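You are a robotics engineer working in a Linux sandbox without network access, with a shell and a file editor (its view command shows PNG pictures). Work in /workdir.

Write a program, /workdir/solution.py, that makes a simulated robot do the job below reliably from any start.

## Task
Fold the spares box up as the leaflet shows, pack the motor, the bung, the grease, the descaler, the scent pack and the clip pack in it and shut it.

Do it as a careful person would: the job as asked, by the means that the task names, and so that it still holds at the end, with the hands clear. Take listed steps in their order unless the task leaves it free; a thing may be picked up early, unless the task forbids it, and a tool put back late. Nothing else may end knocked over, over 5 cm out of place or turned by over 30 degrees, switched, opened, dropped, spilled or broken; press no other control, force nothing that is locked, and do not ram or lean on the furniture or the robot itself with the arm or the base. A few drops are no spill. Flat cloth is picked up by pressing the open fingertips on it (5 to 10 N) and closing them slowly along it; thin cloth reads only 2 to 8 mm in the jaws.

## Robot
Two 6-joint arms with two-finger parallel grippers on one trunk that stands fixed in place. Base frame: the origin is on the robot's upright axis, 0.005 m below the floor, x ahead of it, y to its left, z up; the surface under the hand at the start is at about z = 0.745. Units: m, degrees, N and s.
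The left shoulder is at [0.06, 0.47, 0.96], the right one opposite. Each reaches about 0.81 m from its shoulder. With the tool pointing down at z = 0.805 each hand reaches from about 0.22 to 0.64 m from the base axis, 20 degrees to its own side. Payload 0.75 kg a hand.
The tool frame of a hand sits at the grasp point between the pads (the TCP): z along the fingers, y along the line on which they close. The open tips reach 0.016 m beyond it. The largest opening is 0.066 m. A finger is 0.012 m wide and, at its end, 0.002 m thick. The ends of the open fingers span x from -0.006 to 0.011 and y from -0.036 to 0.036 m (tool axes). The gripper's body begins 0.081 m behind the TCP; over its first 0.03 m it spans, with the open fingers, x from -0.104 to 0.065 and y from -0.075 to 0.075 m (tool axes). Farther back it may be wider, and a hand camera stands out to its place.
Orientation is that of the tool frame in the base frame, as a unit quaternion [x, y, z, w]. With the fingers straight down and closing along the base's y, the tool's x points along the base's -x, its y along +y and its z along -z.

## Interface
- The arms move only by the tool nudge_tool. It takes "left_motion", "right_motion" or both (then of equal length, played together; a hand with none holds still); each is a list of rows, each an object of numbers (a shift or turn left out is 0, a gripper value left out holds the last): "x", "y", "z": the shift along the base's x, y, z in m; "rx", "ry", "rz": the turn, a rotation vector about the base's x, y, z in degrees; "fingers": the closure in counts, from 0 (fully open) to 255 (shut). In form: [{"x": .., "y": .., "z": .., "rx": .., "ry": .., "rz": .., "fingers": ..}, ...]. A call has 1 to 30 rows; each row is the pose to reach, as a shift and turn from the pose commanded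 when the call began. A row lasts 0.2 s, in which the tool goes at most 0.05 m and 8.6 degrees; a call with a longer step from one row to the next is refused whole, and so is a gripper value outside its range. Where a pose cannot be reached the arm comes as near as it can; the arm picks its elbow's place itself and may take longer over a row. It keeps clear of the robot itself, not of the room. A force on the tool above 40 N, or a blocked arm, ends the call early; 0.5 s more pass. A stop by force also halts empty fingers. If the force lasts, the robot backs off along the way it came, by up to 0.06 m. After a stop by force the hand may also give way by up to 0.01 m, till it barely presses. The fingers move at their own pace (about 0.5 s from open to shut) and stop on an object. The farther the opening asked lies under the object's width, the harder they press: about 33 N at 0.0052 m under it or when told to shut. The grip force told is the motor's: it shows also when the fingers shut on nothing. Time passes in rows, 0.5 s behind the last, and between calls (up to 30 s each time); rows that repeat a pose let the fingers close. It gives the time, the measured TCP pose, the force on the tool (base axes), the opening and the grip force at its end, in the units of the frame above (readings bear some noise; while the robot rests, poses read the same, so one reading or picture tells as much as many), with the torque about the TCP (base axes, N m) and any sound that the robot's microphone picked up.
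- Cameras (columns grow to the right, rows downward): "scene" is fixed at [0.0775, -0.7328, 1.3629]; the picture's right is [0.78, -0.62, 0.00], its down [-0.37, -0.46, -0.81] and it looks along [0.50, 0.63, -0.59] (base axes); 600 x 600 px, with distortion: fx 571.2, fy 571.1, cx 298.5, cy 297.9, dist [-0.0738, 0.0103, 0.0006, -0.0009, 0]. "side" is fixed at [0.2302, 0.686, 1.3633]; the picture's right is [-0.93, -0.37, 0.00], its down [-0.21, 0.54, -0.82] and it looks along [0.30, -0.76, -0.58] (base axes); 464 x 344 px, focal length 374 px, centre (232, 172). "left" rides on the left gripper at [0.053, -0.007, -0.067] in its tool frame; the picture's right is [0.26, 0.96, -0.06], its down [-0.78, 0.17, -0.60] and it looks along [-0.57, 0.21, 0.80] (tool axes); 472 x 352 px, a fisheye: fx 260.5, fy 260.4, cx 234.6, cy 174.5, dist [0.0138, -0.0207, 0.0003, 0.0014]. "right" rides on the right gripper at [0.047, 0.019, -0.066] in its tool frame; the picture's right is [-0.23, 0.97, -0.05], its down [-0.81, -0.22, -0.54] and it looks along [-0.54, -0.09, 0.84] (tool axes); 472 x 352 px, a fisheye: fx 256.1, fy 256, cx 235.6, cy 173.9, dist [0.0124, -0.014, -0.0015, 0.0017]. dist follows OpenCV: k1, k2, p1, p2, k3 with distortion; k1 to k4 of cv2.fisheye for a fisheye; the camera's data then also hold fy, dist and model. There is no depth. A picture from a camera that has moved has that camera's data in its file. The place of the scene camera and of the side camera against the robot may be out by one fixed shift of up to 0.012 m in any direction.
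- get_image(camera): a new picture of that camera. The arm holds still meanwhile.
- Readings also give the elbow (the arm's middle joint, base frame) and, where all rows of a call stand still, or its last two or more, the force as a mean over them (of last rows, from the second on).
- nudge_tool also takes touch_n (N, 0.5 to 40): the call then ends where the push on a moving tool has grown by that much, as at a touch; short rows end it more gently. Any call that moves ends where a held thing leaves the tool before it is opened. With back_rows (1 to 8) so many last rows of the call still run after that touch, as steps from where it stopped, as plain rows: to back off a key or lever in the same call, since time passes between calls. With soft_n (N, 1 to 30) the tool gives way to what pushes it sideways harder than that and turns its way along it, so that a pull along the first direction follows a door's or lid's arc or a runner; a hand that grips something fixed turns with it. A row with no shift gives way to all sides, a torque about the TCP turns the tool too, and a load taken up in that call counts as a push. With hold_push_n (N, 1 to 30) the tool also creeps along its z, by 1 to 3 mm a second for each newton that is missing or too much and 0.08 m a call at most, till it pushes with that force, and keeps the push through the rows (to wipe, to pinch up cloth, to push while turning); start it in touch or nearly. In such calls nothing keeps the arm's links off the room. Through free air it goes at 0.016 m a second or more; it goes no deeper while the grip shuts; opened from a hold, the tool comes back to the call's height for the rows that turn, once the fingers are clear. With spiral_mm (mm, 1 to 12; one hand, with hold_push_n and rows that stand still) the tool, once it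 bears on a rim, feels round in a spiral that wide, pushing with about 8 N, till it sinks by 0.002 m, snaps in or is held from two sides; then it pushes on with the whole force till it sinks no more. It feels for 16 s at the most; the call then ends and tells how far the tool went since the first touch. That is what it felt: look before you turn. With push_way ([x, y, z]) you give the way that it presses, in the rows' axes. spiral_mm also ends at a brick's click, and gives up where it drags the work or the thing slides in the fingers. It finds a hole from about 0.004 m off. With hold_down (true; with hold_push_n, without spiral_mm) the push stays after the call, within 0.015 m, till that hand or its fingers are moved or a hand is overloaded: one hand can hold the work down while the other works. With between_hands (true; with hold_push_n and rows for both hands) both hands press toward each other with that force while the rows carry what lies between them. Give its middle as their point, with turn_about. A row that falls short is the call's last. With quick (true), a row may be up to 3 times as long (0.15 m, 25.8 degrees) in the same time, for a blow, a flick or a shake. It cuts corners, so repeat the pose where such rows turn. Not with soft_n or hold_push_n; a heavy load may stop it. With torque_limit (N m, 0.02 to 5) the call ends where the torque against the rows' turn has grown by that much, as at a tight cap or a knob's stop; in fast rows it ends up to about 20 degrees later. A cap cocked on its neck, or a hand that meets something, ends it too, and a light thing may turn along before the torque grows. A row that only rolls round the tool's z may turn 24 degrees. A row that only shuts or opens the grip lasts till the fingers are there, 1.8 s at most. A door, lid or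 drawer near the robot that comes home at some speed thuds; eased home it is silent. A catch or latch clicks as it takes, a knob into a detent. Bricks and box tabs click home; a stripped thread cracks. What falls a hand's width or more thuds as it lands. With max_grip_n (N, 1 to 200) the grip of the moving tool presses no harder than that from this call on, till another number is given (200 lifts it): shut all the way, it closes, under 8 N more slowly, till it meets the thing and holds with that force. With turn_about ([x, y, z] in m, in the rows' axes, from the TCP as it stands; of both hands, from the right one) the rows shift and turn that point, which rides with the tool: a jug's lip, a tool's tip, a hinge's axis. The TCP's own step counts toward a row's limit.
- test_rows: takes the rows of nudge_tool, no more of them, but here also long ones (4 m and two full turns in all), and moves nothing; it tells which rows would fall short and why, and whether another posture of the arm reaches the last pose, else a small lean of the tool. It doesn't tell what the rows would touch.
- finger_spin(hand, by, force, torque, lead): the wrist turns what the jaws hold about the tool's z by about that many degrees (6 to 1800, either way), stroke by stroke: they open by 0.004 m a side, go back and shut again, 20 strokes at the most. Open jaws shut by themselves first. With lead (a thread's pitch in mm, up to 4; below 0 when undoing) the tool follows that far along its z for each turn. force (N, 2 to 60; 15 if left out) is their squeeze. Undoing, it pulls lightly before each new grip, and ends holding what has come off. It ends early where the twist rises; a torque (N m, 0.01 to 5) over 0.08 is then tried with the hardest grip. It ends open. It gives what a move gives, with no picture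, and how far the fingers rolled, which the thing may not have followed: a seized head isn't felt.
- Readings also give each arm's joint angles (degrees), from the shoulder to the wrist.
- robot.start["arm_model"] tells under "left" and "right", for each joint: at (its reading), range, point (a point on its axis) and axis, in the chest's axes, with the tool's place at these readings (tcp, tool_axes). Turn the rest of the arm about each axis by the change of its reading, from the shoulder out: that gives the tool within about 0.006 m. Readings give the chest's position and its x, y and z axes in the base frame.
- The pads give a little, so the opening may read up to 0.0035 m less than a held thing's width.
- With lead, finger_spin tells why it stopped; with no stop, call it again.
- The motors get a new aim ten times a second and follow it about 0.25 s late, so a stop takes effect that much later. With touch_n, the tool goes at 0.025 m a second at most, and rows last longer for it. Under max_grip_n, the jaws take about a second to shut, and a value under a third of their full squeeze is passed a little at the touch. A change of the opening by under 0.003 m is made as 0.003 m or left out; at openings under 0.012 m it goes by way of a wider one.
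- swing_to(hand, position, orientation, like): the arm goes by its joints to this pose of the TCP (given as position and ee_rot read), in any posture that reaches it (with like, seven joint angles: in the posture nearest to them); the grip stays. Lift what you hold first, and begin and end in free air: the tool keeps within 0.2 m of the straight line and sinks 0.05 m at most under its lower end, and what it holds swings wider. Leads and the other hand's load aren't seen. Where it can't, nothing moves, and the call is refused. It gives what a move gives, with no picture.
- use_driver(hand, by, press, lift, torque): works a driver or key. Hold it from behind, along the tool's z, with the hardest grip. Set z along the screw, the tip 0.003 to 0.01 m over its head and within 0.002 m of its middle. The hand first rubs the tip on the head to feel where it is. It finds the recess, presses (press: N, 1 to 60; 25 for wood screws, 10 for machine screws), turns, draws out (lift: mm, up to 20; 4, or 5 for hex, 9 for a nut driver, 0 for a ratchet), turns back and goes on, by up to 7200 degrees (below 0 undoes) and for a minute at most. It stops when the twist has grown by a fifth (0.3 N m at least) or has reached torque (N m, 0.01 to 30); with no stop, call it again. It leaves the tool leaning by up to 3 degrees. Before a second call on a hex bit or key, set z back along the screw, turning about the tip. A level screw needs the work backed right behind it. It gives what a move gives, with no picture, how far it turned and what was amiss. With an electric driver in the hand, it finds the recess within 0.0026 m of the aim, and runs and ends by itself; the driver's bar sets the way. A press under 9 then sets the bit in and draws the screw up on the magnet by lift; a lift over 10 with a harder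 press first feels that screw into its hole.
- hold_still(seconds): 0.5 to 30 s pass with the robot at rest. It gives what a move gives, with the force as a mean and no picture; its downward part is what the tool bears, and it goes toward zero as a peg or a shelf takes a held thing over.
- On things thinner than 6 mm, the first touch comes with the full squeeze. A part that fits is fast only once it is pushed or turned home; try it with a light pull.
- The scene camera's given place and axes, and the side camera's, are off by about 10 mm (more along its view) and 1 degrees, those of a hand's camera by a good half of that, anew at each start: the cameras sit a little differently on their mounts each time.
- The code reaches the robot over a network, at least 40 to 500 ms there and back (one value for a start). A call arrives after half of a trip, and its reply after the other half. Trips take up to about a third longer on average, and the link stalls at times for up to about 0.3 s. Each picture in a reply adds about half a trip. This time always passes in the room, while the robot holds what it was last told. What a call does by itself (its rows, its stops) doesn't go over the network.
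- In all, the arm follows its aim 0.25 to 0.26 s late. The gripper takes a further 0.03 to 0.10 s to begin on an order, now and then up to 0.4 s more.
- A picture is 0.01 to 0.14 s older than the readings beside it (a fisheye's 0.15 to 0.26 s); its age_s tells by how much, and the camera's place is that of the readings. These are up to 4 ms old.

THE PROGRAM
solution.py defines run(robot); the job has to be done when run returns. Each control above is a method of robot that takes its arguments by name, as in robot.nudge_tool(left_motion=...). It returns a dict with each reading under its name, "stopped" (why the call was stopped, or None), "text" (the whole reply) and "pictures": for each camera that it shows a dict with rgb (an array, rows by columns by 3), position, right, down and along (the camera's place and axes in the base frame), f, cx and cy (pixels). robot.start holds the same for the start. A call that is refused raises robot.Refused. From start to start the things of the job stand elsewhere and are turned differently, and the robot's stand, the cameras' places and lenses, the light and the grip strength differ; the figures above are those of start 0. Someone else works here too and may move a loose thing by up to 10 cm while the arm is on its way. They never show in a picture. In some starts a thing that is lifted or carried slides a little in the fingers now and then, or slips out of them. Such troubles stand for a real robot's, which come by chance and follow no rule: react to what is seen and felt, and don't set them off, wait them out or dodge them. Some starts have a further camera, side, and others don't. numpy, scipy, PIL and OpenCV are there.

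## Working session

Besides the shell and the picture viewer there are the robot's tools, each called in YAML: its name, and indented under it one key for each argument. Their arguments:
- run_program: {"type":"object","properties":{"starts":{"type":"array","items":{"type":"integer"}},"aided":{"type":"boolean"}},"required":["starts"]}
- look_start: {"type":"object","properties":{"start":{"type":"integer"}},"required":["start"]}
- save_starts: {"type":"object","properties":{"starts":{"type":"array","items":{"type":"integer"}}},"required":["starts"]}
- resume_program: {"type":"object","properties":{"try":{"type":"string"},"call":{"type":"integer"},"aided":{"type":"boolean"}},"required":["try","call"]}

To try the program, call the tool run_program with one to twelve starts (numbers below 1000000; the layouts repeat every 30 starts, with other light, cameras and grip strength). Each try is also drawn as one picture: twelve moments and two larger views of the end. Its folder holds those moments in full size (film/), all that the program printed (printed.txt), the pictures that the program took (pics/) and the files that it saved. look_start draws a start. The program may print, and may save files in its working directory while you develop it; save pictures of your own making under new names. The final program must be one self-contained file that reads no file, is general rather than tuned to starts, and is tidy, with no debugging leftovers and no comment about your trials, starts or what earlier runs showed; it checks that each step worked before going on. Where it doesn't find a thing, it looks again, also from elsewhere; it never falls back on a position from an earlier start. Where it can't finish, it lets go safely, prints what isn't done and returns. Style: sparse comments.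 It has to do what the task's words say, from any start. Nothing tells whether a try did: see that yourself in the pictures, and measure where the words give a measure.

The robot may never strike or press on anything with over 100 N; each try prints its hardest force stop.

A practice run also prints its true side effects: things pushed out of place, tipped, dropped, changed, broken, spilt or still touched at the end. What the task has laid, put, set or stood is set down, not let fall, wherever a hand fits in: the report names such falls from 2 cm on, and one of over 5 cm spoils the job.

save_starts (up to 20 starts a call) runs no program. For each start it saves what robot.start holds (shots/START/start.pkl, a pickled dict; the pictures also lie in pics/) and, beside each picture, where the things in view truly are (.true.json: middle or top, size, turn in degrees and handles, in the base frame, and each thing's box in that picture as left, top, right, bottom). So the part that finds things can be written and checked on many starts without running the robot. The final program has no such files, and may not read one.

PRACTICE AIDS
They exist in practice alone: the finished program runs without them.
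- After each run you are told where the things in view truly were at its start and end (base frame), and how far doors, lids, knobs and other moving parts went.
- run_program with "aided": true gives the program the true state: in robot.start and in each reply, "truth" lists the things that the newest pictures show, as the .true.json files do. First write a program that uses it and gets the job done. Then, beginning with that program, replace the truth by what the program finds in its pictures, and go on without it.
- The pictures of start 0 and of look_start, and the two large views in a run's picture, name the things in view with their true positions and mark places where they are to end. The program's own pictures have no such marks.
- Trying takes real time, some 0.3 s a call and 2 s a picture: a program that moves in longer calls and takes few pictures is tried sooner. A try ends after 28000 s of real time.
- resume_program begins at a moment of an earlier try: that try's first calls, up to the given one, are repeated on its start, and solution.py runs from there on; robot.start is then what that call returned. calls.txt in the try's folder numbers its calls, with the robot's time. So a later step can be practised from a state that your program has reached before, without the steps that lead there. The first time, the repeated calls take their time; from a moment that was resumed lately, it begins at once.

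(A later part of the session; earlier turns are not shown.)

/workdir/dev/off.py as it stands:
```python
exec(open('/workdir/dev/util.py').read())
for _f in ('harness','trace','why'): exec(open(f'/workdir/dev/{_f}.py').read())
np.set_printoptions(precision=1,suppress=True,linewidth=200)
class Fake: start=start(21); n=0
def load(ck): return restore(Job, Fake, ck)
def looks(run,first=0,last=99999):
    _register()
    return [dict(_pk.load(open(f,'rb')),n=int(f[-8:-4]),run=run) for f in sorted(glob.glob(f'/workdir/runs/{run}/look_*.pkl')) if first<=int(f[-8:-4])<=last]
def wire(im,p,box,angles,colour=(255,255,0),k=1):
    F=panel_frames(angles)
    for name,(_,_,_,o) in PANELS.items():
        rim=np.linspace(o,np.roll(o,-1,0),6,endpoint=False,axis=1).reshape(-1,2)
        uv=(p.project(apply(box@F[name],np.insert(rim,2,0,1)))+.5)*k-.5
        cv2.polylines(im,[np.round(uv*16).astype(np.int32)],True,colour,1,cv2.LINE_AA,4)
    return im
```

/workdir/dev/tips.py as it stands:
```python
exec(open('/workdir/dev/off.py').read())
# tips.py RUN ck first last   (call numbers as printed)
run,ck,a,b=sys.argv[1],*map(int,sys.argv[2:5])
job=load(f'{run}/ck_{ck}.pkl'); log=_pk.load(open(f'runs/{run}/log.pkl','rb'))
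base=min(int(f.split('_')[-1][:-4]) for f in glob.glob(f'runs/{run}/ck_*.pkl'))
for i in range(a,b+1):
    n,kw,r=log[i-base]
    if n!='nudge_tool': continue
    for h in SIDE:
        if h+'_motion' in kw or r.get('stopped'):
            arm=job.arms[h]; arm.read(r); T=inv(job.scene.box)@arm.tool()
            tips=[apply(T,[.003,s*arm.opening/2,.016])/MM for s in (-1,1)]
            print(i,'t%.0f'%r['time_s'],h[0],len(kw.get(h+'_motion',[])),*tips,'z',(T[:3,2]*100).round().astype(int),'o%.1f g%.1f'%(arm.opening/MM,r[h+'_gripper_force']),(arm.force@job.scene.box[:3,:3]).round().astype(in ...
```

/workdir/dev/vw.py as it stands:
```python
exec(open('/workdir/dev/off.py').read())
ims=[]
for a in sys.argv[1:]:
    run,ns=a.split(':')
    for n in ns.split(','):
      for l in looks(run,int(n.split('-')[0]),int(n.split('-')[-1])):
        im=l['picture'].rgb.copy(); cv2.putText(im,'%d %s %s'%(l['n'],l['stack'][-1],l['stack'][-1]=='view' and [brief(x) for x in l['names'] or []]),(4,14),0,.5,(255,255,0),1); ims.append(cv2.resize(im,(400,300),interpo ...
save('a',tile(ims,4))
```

run_program:
  starts: [0,2]
  aided: true

```text
start 0: the program ran to its end; ended at 1447 s after 606 calls; force stops 0; side effects: none; picture: runs/060_start0/film.png
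truly, at the start (base frame, m): spares box middle [0.449, -0.099, 0.746], turned -7.0 degrees; motor middle [0.711, 0.199, 0.761], turned -169.0 degrees; spares box inside top [0.449, -0.097, 0.748], turned -7.0 degrees; bung middle [0.517, -0.365, 0.756], turned -32.0 degrees; grease middle [0.347, -0.419, 0.757], turned 35.0 degrees; descaler middle [0.472, 0.325, 0.757], turned -125.0 degrees; scent pack middle [0.461, 0.253, 0.758], turned -16.0 degrees; clip pack middle [0.549, -0.453, 0.753], turned 55.0 degrees; spares box left front ear middle [0.319, -0.191, 0.746], turned to -0.0 degrees (shut 90.0, open 0.0); spares box inner wall middle [0.428, -0.262, 0.746], turned to -0.0 degrees (shut 90.0, open 0.0); spares box wall top middle [0.432, -0.234, 0.746], turned to -0.0 degrees (shut 90.0, open 0.0); spares box front wall middle [0.436, -0.205, 0.746], turned to -0.0 degrees (shut 90.0, open 0.0); spares box left back ear middle [0.347, 0.022, 0.746], turned to 0.0 degrees (shut 90.0, open 0.0); spares box left lid wing middle [0.37, 0.125, 0.746], turned to 0.0 degrees (shut 90.0, open 0.0); spares box left side middle [0.333, -0.084, 0.746], turned to 0.0 degrees (shut 90.0, open 0.0); spares box right front ear middle [0.552, -0.22, 0.746], turned to -0.0 degrees (shut 90.0, open 0.0)
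truly, at the end (base frame, m): spares box middle [0.397, -0.001, 0.746], turned -2.0 degrees; motor middle [0.399, 0.041, 0.764], turned 153.0 degrees; spares box inside top [0.397, 0.001, 0.748], turned -2.0 degrees; bung middle [0.345, -0.026, 0.759], turned -20.0 degrees; grease middle [0.446, -0.028, 0.76], turned -147.0 degrees; descaler middle [0.486, 0.391, 0.757], turned -170.0 degrees; scent pack middle [0.348, 0.041, 0.761], turned -92.0 degrees; clip pack middle [0.399, -0.028, 0.756], turned -91.0 degrees; spares box lid flap middle [0.408, 0.275, 0.859], turned to 1.4 degrees (shut 90.0, open 0.0); spares box right lid wing middle [0.512, 0.19, 0.812], turned to 0.0 degrees (shut 90.0, open 0.0); spares box lid middle [0.405, 0.191, 0.81], turned to -0.7 degrees (shut 90.0, open 0.0); spares box left lid wing middle [0.298, 0.198, 0.812], turned to 0.0 degrees (shut 90.0, open 0.0); spares box back wall middle [0.401, 0.103, 0.759], turned to 30.4 degrees (shut 90.0, open 0.0); spares box right back ear middle [0.464, 0.074, 0.773], turned to 91.1 degrees (shut 90.0, open 0.0); spares box wall top middle [0.394, -0.08, 0.798], turned to 81.7 degrees (shut 90.0, open 0.0); spares box front wall middle [0.394, -0.083, 0.772], turned to 89.5 degrees (shut 90.0, open 0.0)
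truly, parts that move: spares box left front ear turns from 90 (shut) to 0 (open) degrees: -0 at the start, -27.1 to 155.2 on the way, 89.6 at the end; spares box inner wall turns from 90 (shut) to 0 (open) degrees: -0 at the start, -0 to 107.4 on the way, 97.4 at the end; spares box wall top turns from 90 (shut) to 0 (open) degrees: -0 at the start, -0 to 97 on the way, 81.7 at the end; spares box front wall turns from 90 (shut) to 0 (open) degrees: -0 at the start, -2.8 to 90.8 on the way, 89.5 at the end; spares box left back ear turns from 90 (shut) to 0 (open) degrees: 0 at the start, -27 to 163.6 on the way, 91.5 at the end; spares box left lid wing turns from 90 (shut) to 0 (open) degrees: 0 at the start, 0 to 0 on the way, 0 at the end; spares box left side turns from 90 (shut) to 0 (open) degrees: 0 at the start, 0 to 146.1 on the way, 88.9 at the end; spares box right front ear turns from 90 (shut) to 0 (open) degrees: -0 at the start, -15.8 to 156.3 on the way, 89.6 at the end
ow o2 g33 [-0 -0 0] front=43 rim=1 inner=1 S-=91 FE-=88 BE-=92 FE+=87
    363 r follow o47 g0 [2 2 1] front=90 rim=96 inner=14 FE-=90 S+=90 FE+=94
    365 l follow o2 g33 [2 2 1] S-=90
    367 r follow o30 g1 [2 2 0] inner=51 FE+=91
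    369 r follow o33 g3 [1 1 0] front=89 inner=56
    371 r follow o28 g4 [1 2 0] inner=61 FE-=91
    373 r follow o22 g8 [1 2 1] rim=90 inner=71 S+=89 FE+=90
    375 r follow o14 g11 [1 3 1] rim=73 inner=97 S-=88 FE-=90
    377 r follow o8 g24 [2 4 1] inner=107
    379 r follow o9 g33 [1 2 0] rim=79 inner=102
    381 r follow o30 g0 [1 2 0] inner=100
    383 r follow o30 g0 [1 2 0]
#356 roll_front  R-0.2 [399 1 -0] front=90 rim=79 inner=100 FE-=90 S+=89 FE+=90
    387 l follow o2 g33 [0 0 0]
    389 l follow o2 g33 [0 -1 0]
    396 r follow o0 g23 [0 -1 0]
    398 r lean o0 g23 [0 -1 0] rim=80 inner=99
    400 r follow o0 g23 [0 -1 0]
#385 lock_front 26 R-0.2 [399 -1 -1]
#403 raise_back  R-0.0 L-0.3 [402 -2 -2] rim=82 back=55(0)
#424 pack clip pack R-0.0 [402 -2 -2] back=55(30)
#446 pack motor L-1.9 [402 -2 -2]
#465 pack motor L-0.0 [402 -2 -2] inner=98
#483 pack bung R-0.6 [402 -2 -2]
#501 pack grease R-0.9 [402 -2 -2]
#520 pack scent pack L-1.1 [402 -2 -2]
packing the scent pack: the jaws missed the scent pack
#528 pack scent pack L-1.1 [402 -2 -2]
#549 search  [402 -2 -2]
#563 pack descaler [402 -2 -2]
packing the descaler: the descaler is not where it was
#565 search  [402 -2 -2]
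#579 pack descaler L-0.0 [402 -2 -2]
packing the descaler: stopped in row 7 (left hand): the held thing left the tool; the commanded pose is now the measured one
#590 search  [402 -2 -2]
#604 pack descaler [402 -2 -2]
end call 606 sim 1446.5
  File "solution.py", line 2467, in go
    try: job.work()
  File "solution.py", line 2311, in work
    self.act(action, arguments)
  File "solution.py", line 2445, in _traced_act
    action(*args)
  File "solution.py", line 1721, in pack
    stroke = self.plan_packing(arm, thing)
  File "solution.py", line 1658, in plan_packing
    stroke = self.plan_carry(arm, thing, places, [-0.6 * bool(cell[0]) for cell, _ in options])
  File "solution.py", line 1650, in plan_carry
    i, score = self.choose(arm, paths, merit, [wide, wide, ajar, ajar], None, ("table", "bottom"), 0, self.beside(arm))
  File "solution.py", line 879, in choose
    gaps = np.minimum(gaps, (ball_gaps(*balls, *avoid) - 12 * MM) * COMFORT / (25 * MM))
ValueError: operands could not be broadcast together with shapes (57,65) (59,) 

real time 1211

start 2: the program ran to its end; ended at 1141 s after 459 calls; force stops 0; side effects: none; picture: runs/060_start2/film.png
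truly, at the start (base frame, m): spares box middle [0.472, -0.07, 0.748], turned -2.0 degrees; motor middle [0.503, -0.35, 0.761], turned 38.0 degrees; spares box inside top [0.472, -0.068, 0.75], turned -2.0 degrees; bung middle [0.584, -0.3, 0.758], turned 153.0 degrees; grease middle [0.636, 0.077, 0.758], turned 122.0 degrees; descaler middle [0.612, -0.409, 0.757], turned -150.0 degrees; scent pack middle [0.488, 0.497, 0.76], turned -37.0 degrees; clip pack middle [0.469, 0.369, 0.755], turned 156.0 degrees; spares box left front ear middle [0.352, -0.173, 0.748], turned to -0.0 degrees (shut 90.0, open 0.0); spares box front wall middle [0.469, -0.177, 0.748], turned to -0.0 degrees (shut 90.0, open 0.0); spares box wall top middle [0.468, -0.206, 0.748], turned to -0.0 degrees (shut 90.0, open 0.0); spares box inner wall middle [0.467, -0.234, 0.748], turned to -0.0 degrees (shut 90.0, open 0.0); spares box left side middle [0.355, -0.066, 0.748], turned to 0.0 degrees (shut 90.0, open 0.0); spares box left lid wing middle [0.372, 0.146, 0.748], turned to 0.0 degrees (shut 90.0, open 0.0); spares box left back ear middle [0.358, 0.041, 0.748], turned to 0.0 degrees (shut 90.0, open 0.0); spares box right front ear middle [0.586, -0.181, 0.748], turned to -0.0 degrees (shut 90.0, open 0.0)
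truly, at the end (base frame, m): spares box middle [0.403, 0.004, 0.748], turned 0.0 degrees; motor middle [0.503, -0.35, 0.761], turned 38.0 degrees; spares box inside top [0.403, 0.006, 0.75], turned 0.0 degrees; bung middle [0.584, -0.3, 0.758], turned 153.0 degrees; grease middle [0.636, 0.077, 0.758], turned 122.0 degrees; descaler middle [0.612, -0.409, 0.757], turned -150.0 degrees; scent pack middle [0.488, 0.497, 0.76], turned -37.0 degrees; clip pack middle [0.456, 0.617, 0.755], turned -159.0 degrees; spares box left side middle [0.31, 0.004, 0.774], turned to 86.6 degrees (shut 90.0, open 0.0); spares box right side middle [0.499, 0.005, 0.773], turned to 79.1 degrees (shut 90.0, open 0.0); spares box right back ear middle [0.471, 0.082, 0.779], turned to 91.9 degrees (shut 90.0, open 0.0); spares box left front ear middle [0.339, -0.072, 0.775], turned to 93.6 degrees (shut 90.0, open 0.0); spares box right front ear middle [0.471, -0.077, 0.779], turned to 84.3 degrees (shut 90.0, open 0.0); spares box left back ear middle [0.336, 0.092, 0.775], turned to 69.7 degrees (shut 90.0, open 0.0); spares box back wall middle [0.402, 0.112, 0.748], turned to -0.1 degrees (shut 90.0, open 0.0); spares box front wall middle [0.403, -0.103, 0.748], turned to 0.1 degrees (shut 90.0, open 0.0)
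truly, parts that move: spares box left front ear turns from 90 (shut) to 0 (open) degrees: -0 at the start, -27 to 163.4 on the way, 93.6 at the end; spares box front wall turns from 90 (shut) to 0 (open) degrees: -0 at the start, -2.5 to 0.3 on the way, 0.1 at the end; spares box wall top turns from 90 (shut) to 0 (open) degrees: -0 at the start, -0 to 0.8 on the way, 0.4 at the end; spares box inner wall turns from 90 (shut) to 0 (open) degrees: -0 at the start, -0 to 1.2 on the way, 0.8 at the end; spares box left side turns from 90 (shut) to 0 (open) degrees: 0 at the start, 0 to 148 on the way, 86.6 at the end; spares box left lid wing turns from 90 (shut) to 0 (open) degrees: 0 at the start, 0 to 0 on the way, 0 at the end; spares box left back ear turns from 90 (shut) to 0 (open) degrees: 0 at the start, -27.2 to 136.2 on the way, 69.7 at the end; spares box right front ear turns from 90 (shut) to 0 (open) degrees: -0 at the start, -16.8 to 157.1 on the way, 84.3 at the end
#0 start  [472 -75 -3]
#61 set_aside clip pack L-0.0 [472 -75 -3]
#79 push_blank  R-1.7 [421 -69 -8]
#89 push_blank  R-0.1 [417 -8 2]
#98 lift_side 1 L-0.8 R-0.0 [417 -8 2] FE+=16
#116 lift_side 1 R-0.9 [417 -8 2] S+=17 FE+=8
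#127 lift_side -1 R-0.3 [418 -8 2] FE-=12
#140 lift_side -1 R-0.5 [418 -9 2] S-=21 FE-=6
#150 draw_side S- L-1.0 R-0.0 [418 -9 2] S-=57
#168 crimp S- 156 L-0.6 [437 -7 4] S-=80 FE-=-1
#181 drag_box  L-0.0 [402 1 -1]
#191 crimp S- 156 L-0.5 [412 -1 0] S-=86 FE-=-11 BE-=-12
#202 draw_side S+ L-0.8 R-0.9 [413 -1 0] S+=61
#218 crimp S+ 156 L-1.2 [391 2 -1] S+=77
#233 crimp S+ 156 L-0.4 [370 3 -3] S+=83 FE+=-2
#243 drag_box  L-0.0 [403 -2 0]
#253 turn_ear FE+ L-0.8 R-0.1 [403 -2 0] S+=80 FE+=56
#264 crease_ear FE+ 154 R-0.3 [403 -2 -1] FE+=87
#274 turn_ear FE- R-0.2 [403 -2 -1] S-=81 FE-=56
#280 crease_ear FE- 154 R-0.3 [410 17 -7] S-=85
#291 crease_ear FE- 164 R-0.3 [409 18 -8] S-=69 FE-=94 BE-=-8
#302 turn_ear BE+ R-0.8 L-0.1 [410 17 -8] BE+=62(-0)
#317 crease_ear BE+ 164 L-1.5 [410 17 -8] BE+=92
#326 turn_ear BE- L-0.2 [410 17 -8] S-=81 BE-=62(-8)
#334 drag_box  L-0.0 [403 -6 0] BE-=70 FE+=84
#348 crease_ear BE- 164 R-0.9 L-0.3 [410 -21 11] S-=86 BE-=90(70)
#364 drag_box  R-0.0 [402 2 -1] BE-=70
#377 crease_ear BE- 172 R-0.9 L-0.1 [409 -16 11] BE-=95(70)
#392 drag_box  R-0.0 [402 1 -1] BE-=70
#405 crease_ear BE- 172 R-0.9 L-0.1 [410 -16 11] BE-=95(70)
#418 drag_box  R-0.0 [404 2 -1] BE-=70
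#431 crease_ear BE- 172 R-0.9 L-0.1 [412 -15 11] BE-=95(70)
#446 drag_box  R-0.0 [403 -0 -1] BE-=70
end call 459 sim 1141.0
  File "solution.py", line 2467, in go
    try: job.work()
  File "solution.py", line 2309, in work
    raise Trouble("it did not work after several tries")
devstate.Trouble: it did not work after several tries

real time 994
```

```bash
cd /workdir && head -32 runs/060_start0/printed.txt | cut -c1-130; python3 - <<'E'
import pickle,glob
for f in sorted(glob.glob('/workdir/runs/0[2-6]*/log.pkl')):
    log=pickle.load(open(f,'rb')); last={}
    out=[]
    for i,(n,kw,r) in enumerate(log):
        if r.get('heard') and 'click' in str(r['heard']): out.append((i,r['heard']))
        for t in r.get('truth') or []:
            if r.get('pictures') and ('wall top' in t['name'] or 'inner wall' in t['name']): last[t['name'][11:]]=t['now']
    if out: print(f.split('/')[-2],out,last)
E
```

```text
#0 start  [454 -100 -7]
#62 set_aside descaler [454 -100 -7]
making room: the descaler is not where it was
#64 set_aside scent pack L-0.0 [454 -100 -7]
#82 push_blank  R-0.8 [398 -75 -7]
#92 push_blank  R-0.1 [409 -10 1]
#101 lift_side 1 L-0.8 R-0.0 [410 -8 2] FE+=16
#121 lift_side 1 R-0.9 [410 -9 2] S+=16 FE+=8
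#132 lift_side -1 R-0.3 [410 -8 2] FE-=11
#145 lift_side -1 R-0.5 [410 -8 2] S-=18 FE-=6
#156 draw_side S- L-1.0 R-0.0 [410 -8 2] S-=58
#173 crimp S- 156 L-0.5 [428 -9 3] S-=79 FE-=-1
#186 drag_box  L-0.0 [401 0 -0]
#196 crimp S- 156 L-0.5 [412 1 1] S-=86 FE-=-8 BE-=-11
#207 draw_side S+ L-0.8 R-1.1 [412 1 1] S+=60
#224 crimp S+ 156 L-1.0 [387 3 -1] S+=77
#239 crimp S+ 156 L-0.4 [370 4 -2] S+=83 FE+=-2
#249 drag_box  L-0.1 [398 0 -0]
#260 turn_ear FE+ L-0.8 R-0.1 [398 0 -0] S+=79 FE+=58
#272 crease_ear FE+ 154 R-0.2 [398 0 -0] FE+=87
#282 turn_ear FE- R-0.2 [398 0 -0] S-=82 FE-=58
#288 crease_ear FE- 154 R-0.3 [399 0 -0] FE-=86
#299 turn_ear BE+ R-0.9 L-0.1 [399 0 -0] BE+=62(0)
#313 crease_ear BE+ 164 L-0.3 [399 0 -0] BE+=92
#323 turn_ear BE- L-0.2 [399 0 -0] BE-=62(-11)
#329 crease_ear BE- 164 L-0.3 [400 0 -0] BE-=90(-11)
#339 raise_front  L-0.4 R-0.8 [398 -1 -0] front=43 S-=88 BE-=92
    358 l follow o2 g33 [-0 -0 0] front=43 rim=1 inner=1 S-=91 FE-=88 BE-=92 FE+=87
    363 r follow o47 g0 [2 2 1] front=90 rim=96 inner=14 FE-=90 S+=90 FE+=94
    365 l follow o2 g33 [2 2 1] S-=90
    367 r follow o30 g1 [2 2 0] inner=51 FE+=91
    369 r follow o33 g3 [1 1 0] front=89 inner=56
034_start21 [(5, 'click, click')] {'inner wall': 97.0, 'wall top': 82.1}
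036_start21 [(7, 'click, click')] {'inner wall': 98.5, 'wall top': 82.0}
039_start21 [(8, 'click, click')] {'wall top': 90.3, 'inner wall': 88.9}
060_start0 [(397, 'click, click')] {'inner wall': 97.4, 'wall top': 81.7}
```

```bash
cd /workdir && cat src/h_things.py; python3 dev/vw.py 060_start0:63-64,521-535,564-565,580-590,605-606; python3 dev/tips.py 060_start0 579 586 590;  python3 dev/tips.py 060_start0 520 525 528
```

```text
# name: (usual size of the part to grip, round or not, tint against the card's, spread of that tint)
KINDS = {
    "motor": ((48, 48, 21), True, (-0.1, 0.08, 0), (0.12, 0.12, 0.3)),
    "bung": ((36, 36, 22), True, (-0.14, 0.2, -1.1), (0.1, 0.1, 0.3)),
    "grease": ((43, 43, 23), True, (0.02, -0.45, 0), (0.1, 0.22, 0.25)),
    "descaler": ((62, 40, 22), False, (-0.65, 0.28, -0.05), (0.2, 0.1, 0.2)),
    "scent pack": ((59, 36, 26), False, (-0.18, 0.14, 0.3), (0.08, 0.08, 0.17)),
    "clip pack": ((52, 36, 18), False, (0.8, -0.2, -0.5), (0.25, 0.2, 0.3)),
}
THING_LEVEL = 17 * MM


def box_mask(picture, scene):
    """The pixels that the box covers."""
    mask, frames = np.zeros((picture.h, picture.w), np.uint8), panel_frames(scene.angles)
    for name, (_, _, _, outline) in PANELS.items():
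        rim = np.linspace(outline, np.roll(outline, -1, 0), 6, endpoint=False, axis=1).reshape(-1, 2)
        uv = picture.project(apply(scene.box @ frames[name], np.insert(rim, 2, 0, 1)))
        cv2.fillPoly(mask, [np.round(uv).astype(np.int32)], 1)
    return mask


def strangeness(picture, scene):
    """Per pixel, how unlike the table and the box it is; then its tint."""
    arm, tint = picture.arm, picture.tint
    plain = ((unlike(tint, arm.table) < 0.2) * picture.clear)[::4, ::4, None]
    local = (blur(tint[::4, ::4] * plain, 7) + 0.01 * arm.table) / (blur(plain, 7)[..., None] + 0.01)
    strange = unlike(tint, cv2.resize(local, (picture.w, picture.h)))
    shaded = arm.card + np.clip(tint[..., 2:] - arm.card[2], -0.6, 0.1) * np.float32([-0.3, 0.35, 1])
    strange = np.where(grown(box_mask(picture, scene), 3), np.minimum(strange, unlike(tint, shaded)), strange)
    return np.dstack([np.minimum(strange, 1), tint - arm.card]).astype(np.float32)


def match_shape(name, strange, grid, lean):
    """The best place for a kind of thing on a map that is seen along lean, and the cells that it covers."""
    size, rounded = np.array(KINDS[name][0]) * MM, KINDS[name][1]
    half = int(0.055 / grid.cell)
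    corners = turned(2, np.arange(24) * np.pi / 12)[:, :2, 0] if rounded else np.array([(1, 1), (1, -1), (-1, -1), (-1, 1)])
    levels = np.array([size[2] * 0.7 * (name == "motor"), size[2]]) - THING_LEVEL
    votes = strange + 0.4 * blur(strange, 0.006 / grid.cell) - 0.68

    def rated(yaw, scale):
        rim = corners * size[:2] * scale / 2 @ rot(EZ, -yaw)[:2, :2] + np.multiply.outer(levels, lean)[:, None]
        fine = hull_mask((6 * half + 3,) * 2, rim.reshape(-1, 2) * 3 / grid.cell + 3 * half + 1)
        shape = cv2.resize(fine.astype(np.float32), (2 * half + 1,) * 2, interpolation=cv2.INTER_AREA)
        scores = cv2.filter2D(votes, -1, shape)
        return scores.max(), yaw, scale, np.unravel_index(scores.argmax(), scores.shape), rim.reshape(-1, 2)

    yaws = [0] if rounded else max(rated(yaw, 1)[:2] for yaw in range(0, 180, 12))[1] + np.arange(-6, 7, 2)
    _, yaw, scale, at, rim = max((rated(yaw, scale) for yaw in yaws for scale in (0.94, 1, 1.06)), key=lambda r: r[0])
    return Thing(name, flat(*grid.xy[at], 0, yaw), size * [scale, scale, 1], rounded), hull_mask(grid.shape, grid.pixels(grid.xy[at] + rim))


def spot_things(names, top, grid, allowed, lean):
    """Those of the named things that a map of strangeness, tints and what was seen shows."""
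    strange, radius = np.clip(top[..., 0] / 0.1 - 1, 0, 1) * top[..., 4], round(0.066 / grid.cell)
    blobs = blur(strange, 0.014 / grid.cell) - 0.8 * blur(strange, 0.035 / grid.cell)
    crests = np.argwhere((blobs == ndimage.maximum_filter(blobs, radius)) & (blobs > 0.18) & allowed)
    found = []
    for j, i in sorted(crests, key=lambda c: -blobs[tuple(c)])[:12]:
        patch = Grid(grid.xy[j, i] - radius * grid.cell, grid.xy[j, i] + (radius + 0.5) * grid.cell, grid.cell)
        near = np.dstack([sample(layer.copy(), grid.pixels(patch.xy)) for layer in np.moveaxis(top, 2, 0)])
        out, seen = np.linalg.norm(patch.xy - grid.xy[j, i], axis=-1), near[..., 4] > 0.9
        level = max(0.13, 0.55 * np.median(near[out < 0.014, 0]))
        own = np.where(seen, np.clip(1.5 * near[..., 0] / level - 1, 0, 1), 0.4) * np.clip(5.5 - out / 0.011, 0, 1)
        found.append([])
        for name in names:
            thing, shape = match_shape(name, own.astype(np.float32), patch, lean)
            core, ring = grown(shape, -round(0.005 / grid.cell)) & seen, grown(shape, round(0.012 / grid.cell)) & ~shape
            off = (np.median(near[core, 1:4], 0) - KINDS[name][2]) / KINDS[name][3] if core.any() else np.full(3, 9)
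            thing.score, thing.shown = own[shape].mean() - own[ring].mean() - 0.03 * off @ off, seen[shape].mean()
            found[-1].append(thing)
    if not found:
        return []
    rows, columns = linear_sum_assignment([[max(t.score, 0.2) for t in row] for row in found], maximize=True)
    return [found[r][c] for r, c in zip(rows, columns) if found[r][c].score > 0.2]


class Finder(Surveyor):
    """Finds the things that are to be packed."""

    def spot(self, names, pictures, grid, lean=(0, 0)):
        scene = self.scene
        points = grid.points(scene.table + THING_LEVEL)
        top, weight = mosaic(pictures, [strangeness(p, scene) for p in pictures], points)
        seen = (weight > 0.05) & (TABLE_GRID.read(scene.inland, grid.xy + np.multiply(lean, THING_LEVEL)) > 5 * MM)
        known = list(scene.blocks) + [thing for thing in scene.things if thing.name not in names]
        allowed = scene.gaps(points, np.zeros(1), only=known) > 5 * MM
        things = spot_things(names, np.dstack([top, seen]), grid, allowed, lean)
        for thing in things:
            on_card = scene.gaps(thing.pose[None, :3, 3] + EZ * scene.box[2, 3], np.zeros(1), only=PANELS)[0] < 0
            thing.pose[2, 3] = scene.table + 2 * HALF_CARD * MM * on_card
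        return things

    def find_things(self, pictures):
        """Find the things that are not yet packed, with more pictures as long as one is missing."""
        packed = [thing for thing in self.scene.things if thing.cell]
        names = [name for name in KINDS if name not in [thing.name for thing in packed]]
        for _ in range(3):
            self.scene.things = packed + self.spot(names, pictures, TABLE_GRID)
            if len(self.scene.things) == len(KINDS):
                return
            pictures = [self.develop(p) for p in self.overview()]
            for arm in self.arms.values():
                self.park(self.other(arm))
                pictures.append(self.develop(self.view(arm, np.array([0.38, SIDE[arm.hand] * 0.12, self.scene.table]), 0.3)))

    def check_thing(self, arm, thing):
        """Look closely at a thing and note where it is; false if it is not there or not wholly in view."""
        for _ in range(2):
            centre = thing.pose[:3, 3] + EZ * THING_LEVEL
            picture = self.develop(self.view(arm, centre, 0.2, lambda sights: -8 * sights[:, 2]))
            way = centre - picture.pose[:3, 3]
            names = [t.name for t in self.scene.things if t is thing or not t.cell and apart(t.pose, thing.pose)[0] < 0.16]
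            seen = self.spot(names, [picture], Grid(centre[:2] - 0.15, centre[:2] + 0.15, 1.5 * MM), -way[:2] / way[2])
            seen = [t for t in seen if t.name == thing.name]
            if not seen:
                return False
            moved = apart(seen[0].pose, thing.pose)[0]
            thing.pose, thing.size = seen[0].pose, seen[0].size
            if moved < 0.025 and seen[0].shown > 0.8:
                return True
        return False

    def survey(self, pictures):
        self.find_blank(pictures)
        pictures = self.calibrate_arms() + self.overview()
        for arm in self.arms.values():
            self.learn_colours(arm, [p for p in pictures if p.arm is arm])
        self.map_table([self.develop(p) for p in pictures])
        self.find_things(pictures)

    def still_there(self, arm, thing):
        self.look(arm)
        return True

    def search(self):
        for arm in self.arms.values():
            self.let_go(arm)
        self.find_things([self.develop(p) for p in self.overview()])
587 t1404 l 6 [ 81.  329.9   3. ] [ 44.1 384.7   3.1] z [   0    0 -100] o66.0 g0.0 [ 2 -1  2] 
588 t1407 l 2 [ 72.4 341.2   1.9] [ 51.4 372.6   2.1] z [   0    0 -100] o37.8 g8.7 [1 0 2] 
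589 t1409 l 4 [ 73.5 343.2  33.6] [ 52.4 374.5  33.7] z [  -1    0 -100] o37.8 g8.5 [ 0  0 -5] 
590 t1412 l 11 [ 75.7 410.5  34. ] [ 74.5 420.9  34. ] z [   0    0 -100] o10.4 g0.0 [-3  0  0] stopped in row 7 (left hand): the held thing left the tool; 
590 t1412 r 0 [ -16.5 -392.2  207.5] [ -79.4 -372.   206.9] z [   1    0 -100] o66.0 g0.1 [2 1 1] stopped in row 7 (left hand): the held thing left the tool; 
526 t1277 l 6 [ 75.4 405.   10. ] [ 77.3 470.8  10.2] z [   0    0 -100] o65.8 g0.0 [-1  1  6] 
527 t1282 l 2 [ 73.3 438.4   6.9] [ 73.3 438.4   6.9] z [  -1    0 -100] o0.0 g0.0 [0 0 2] 
528 t1284 l 7 [ 74.1 402.1  52.7] [ 75.9 467.7  52.9] z [   0    0 -100] o65.6 g0.0 [ 0  1 -5] 
```

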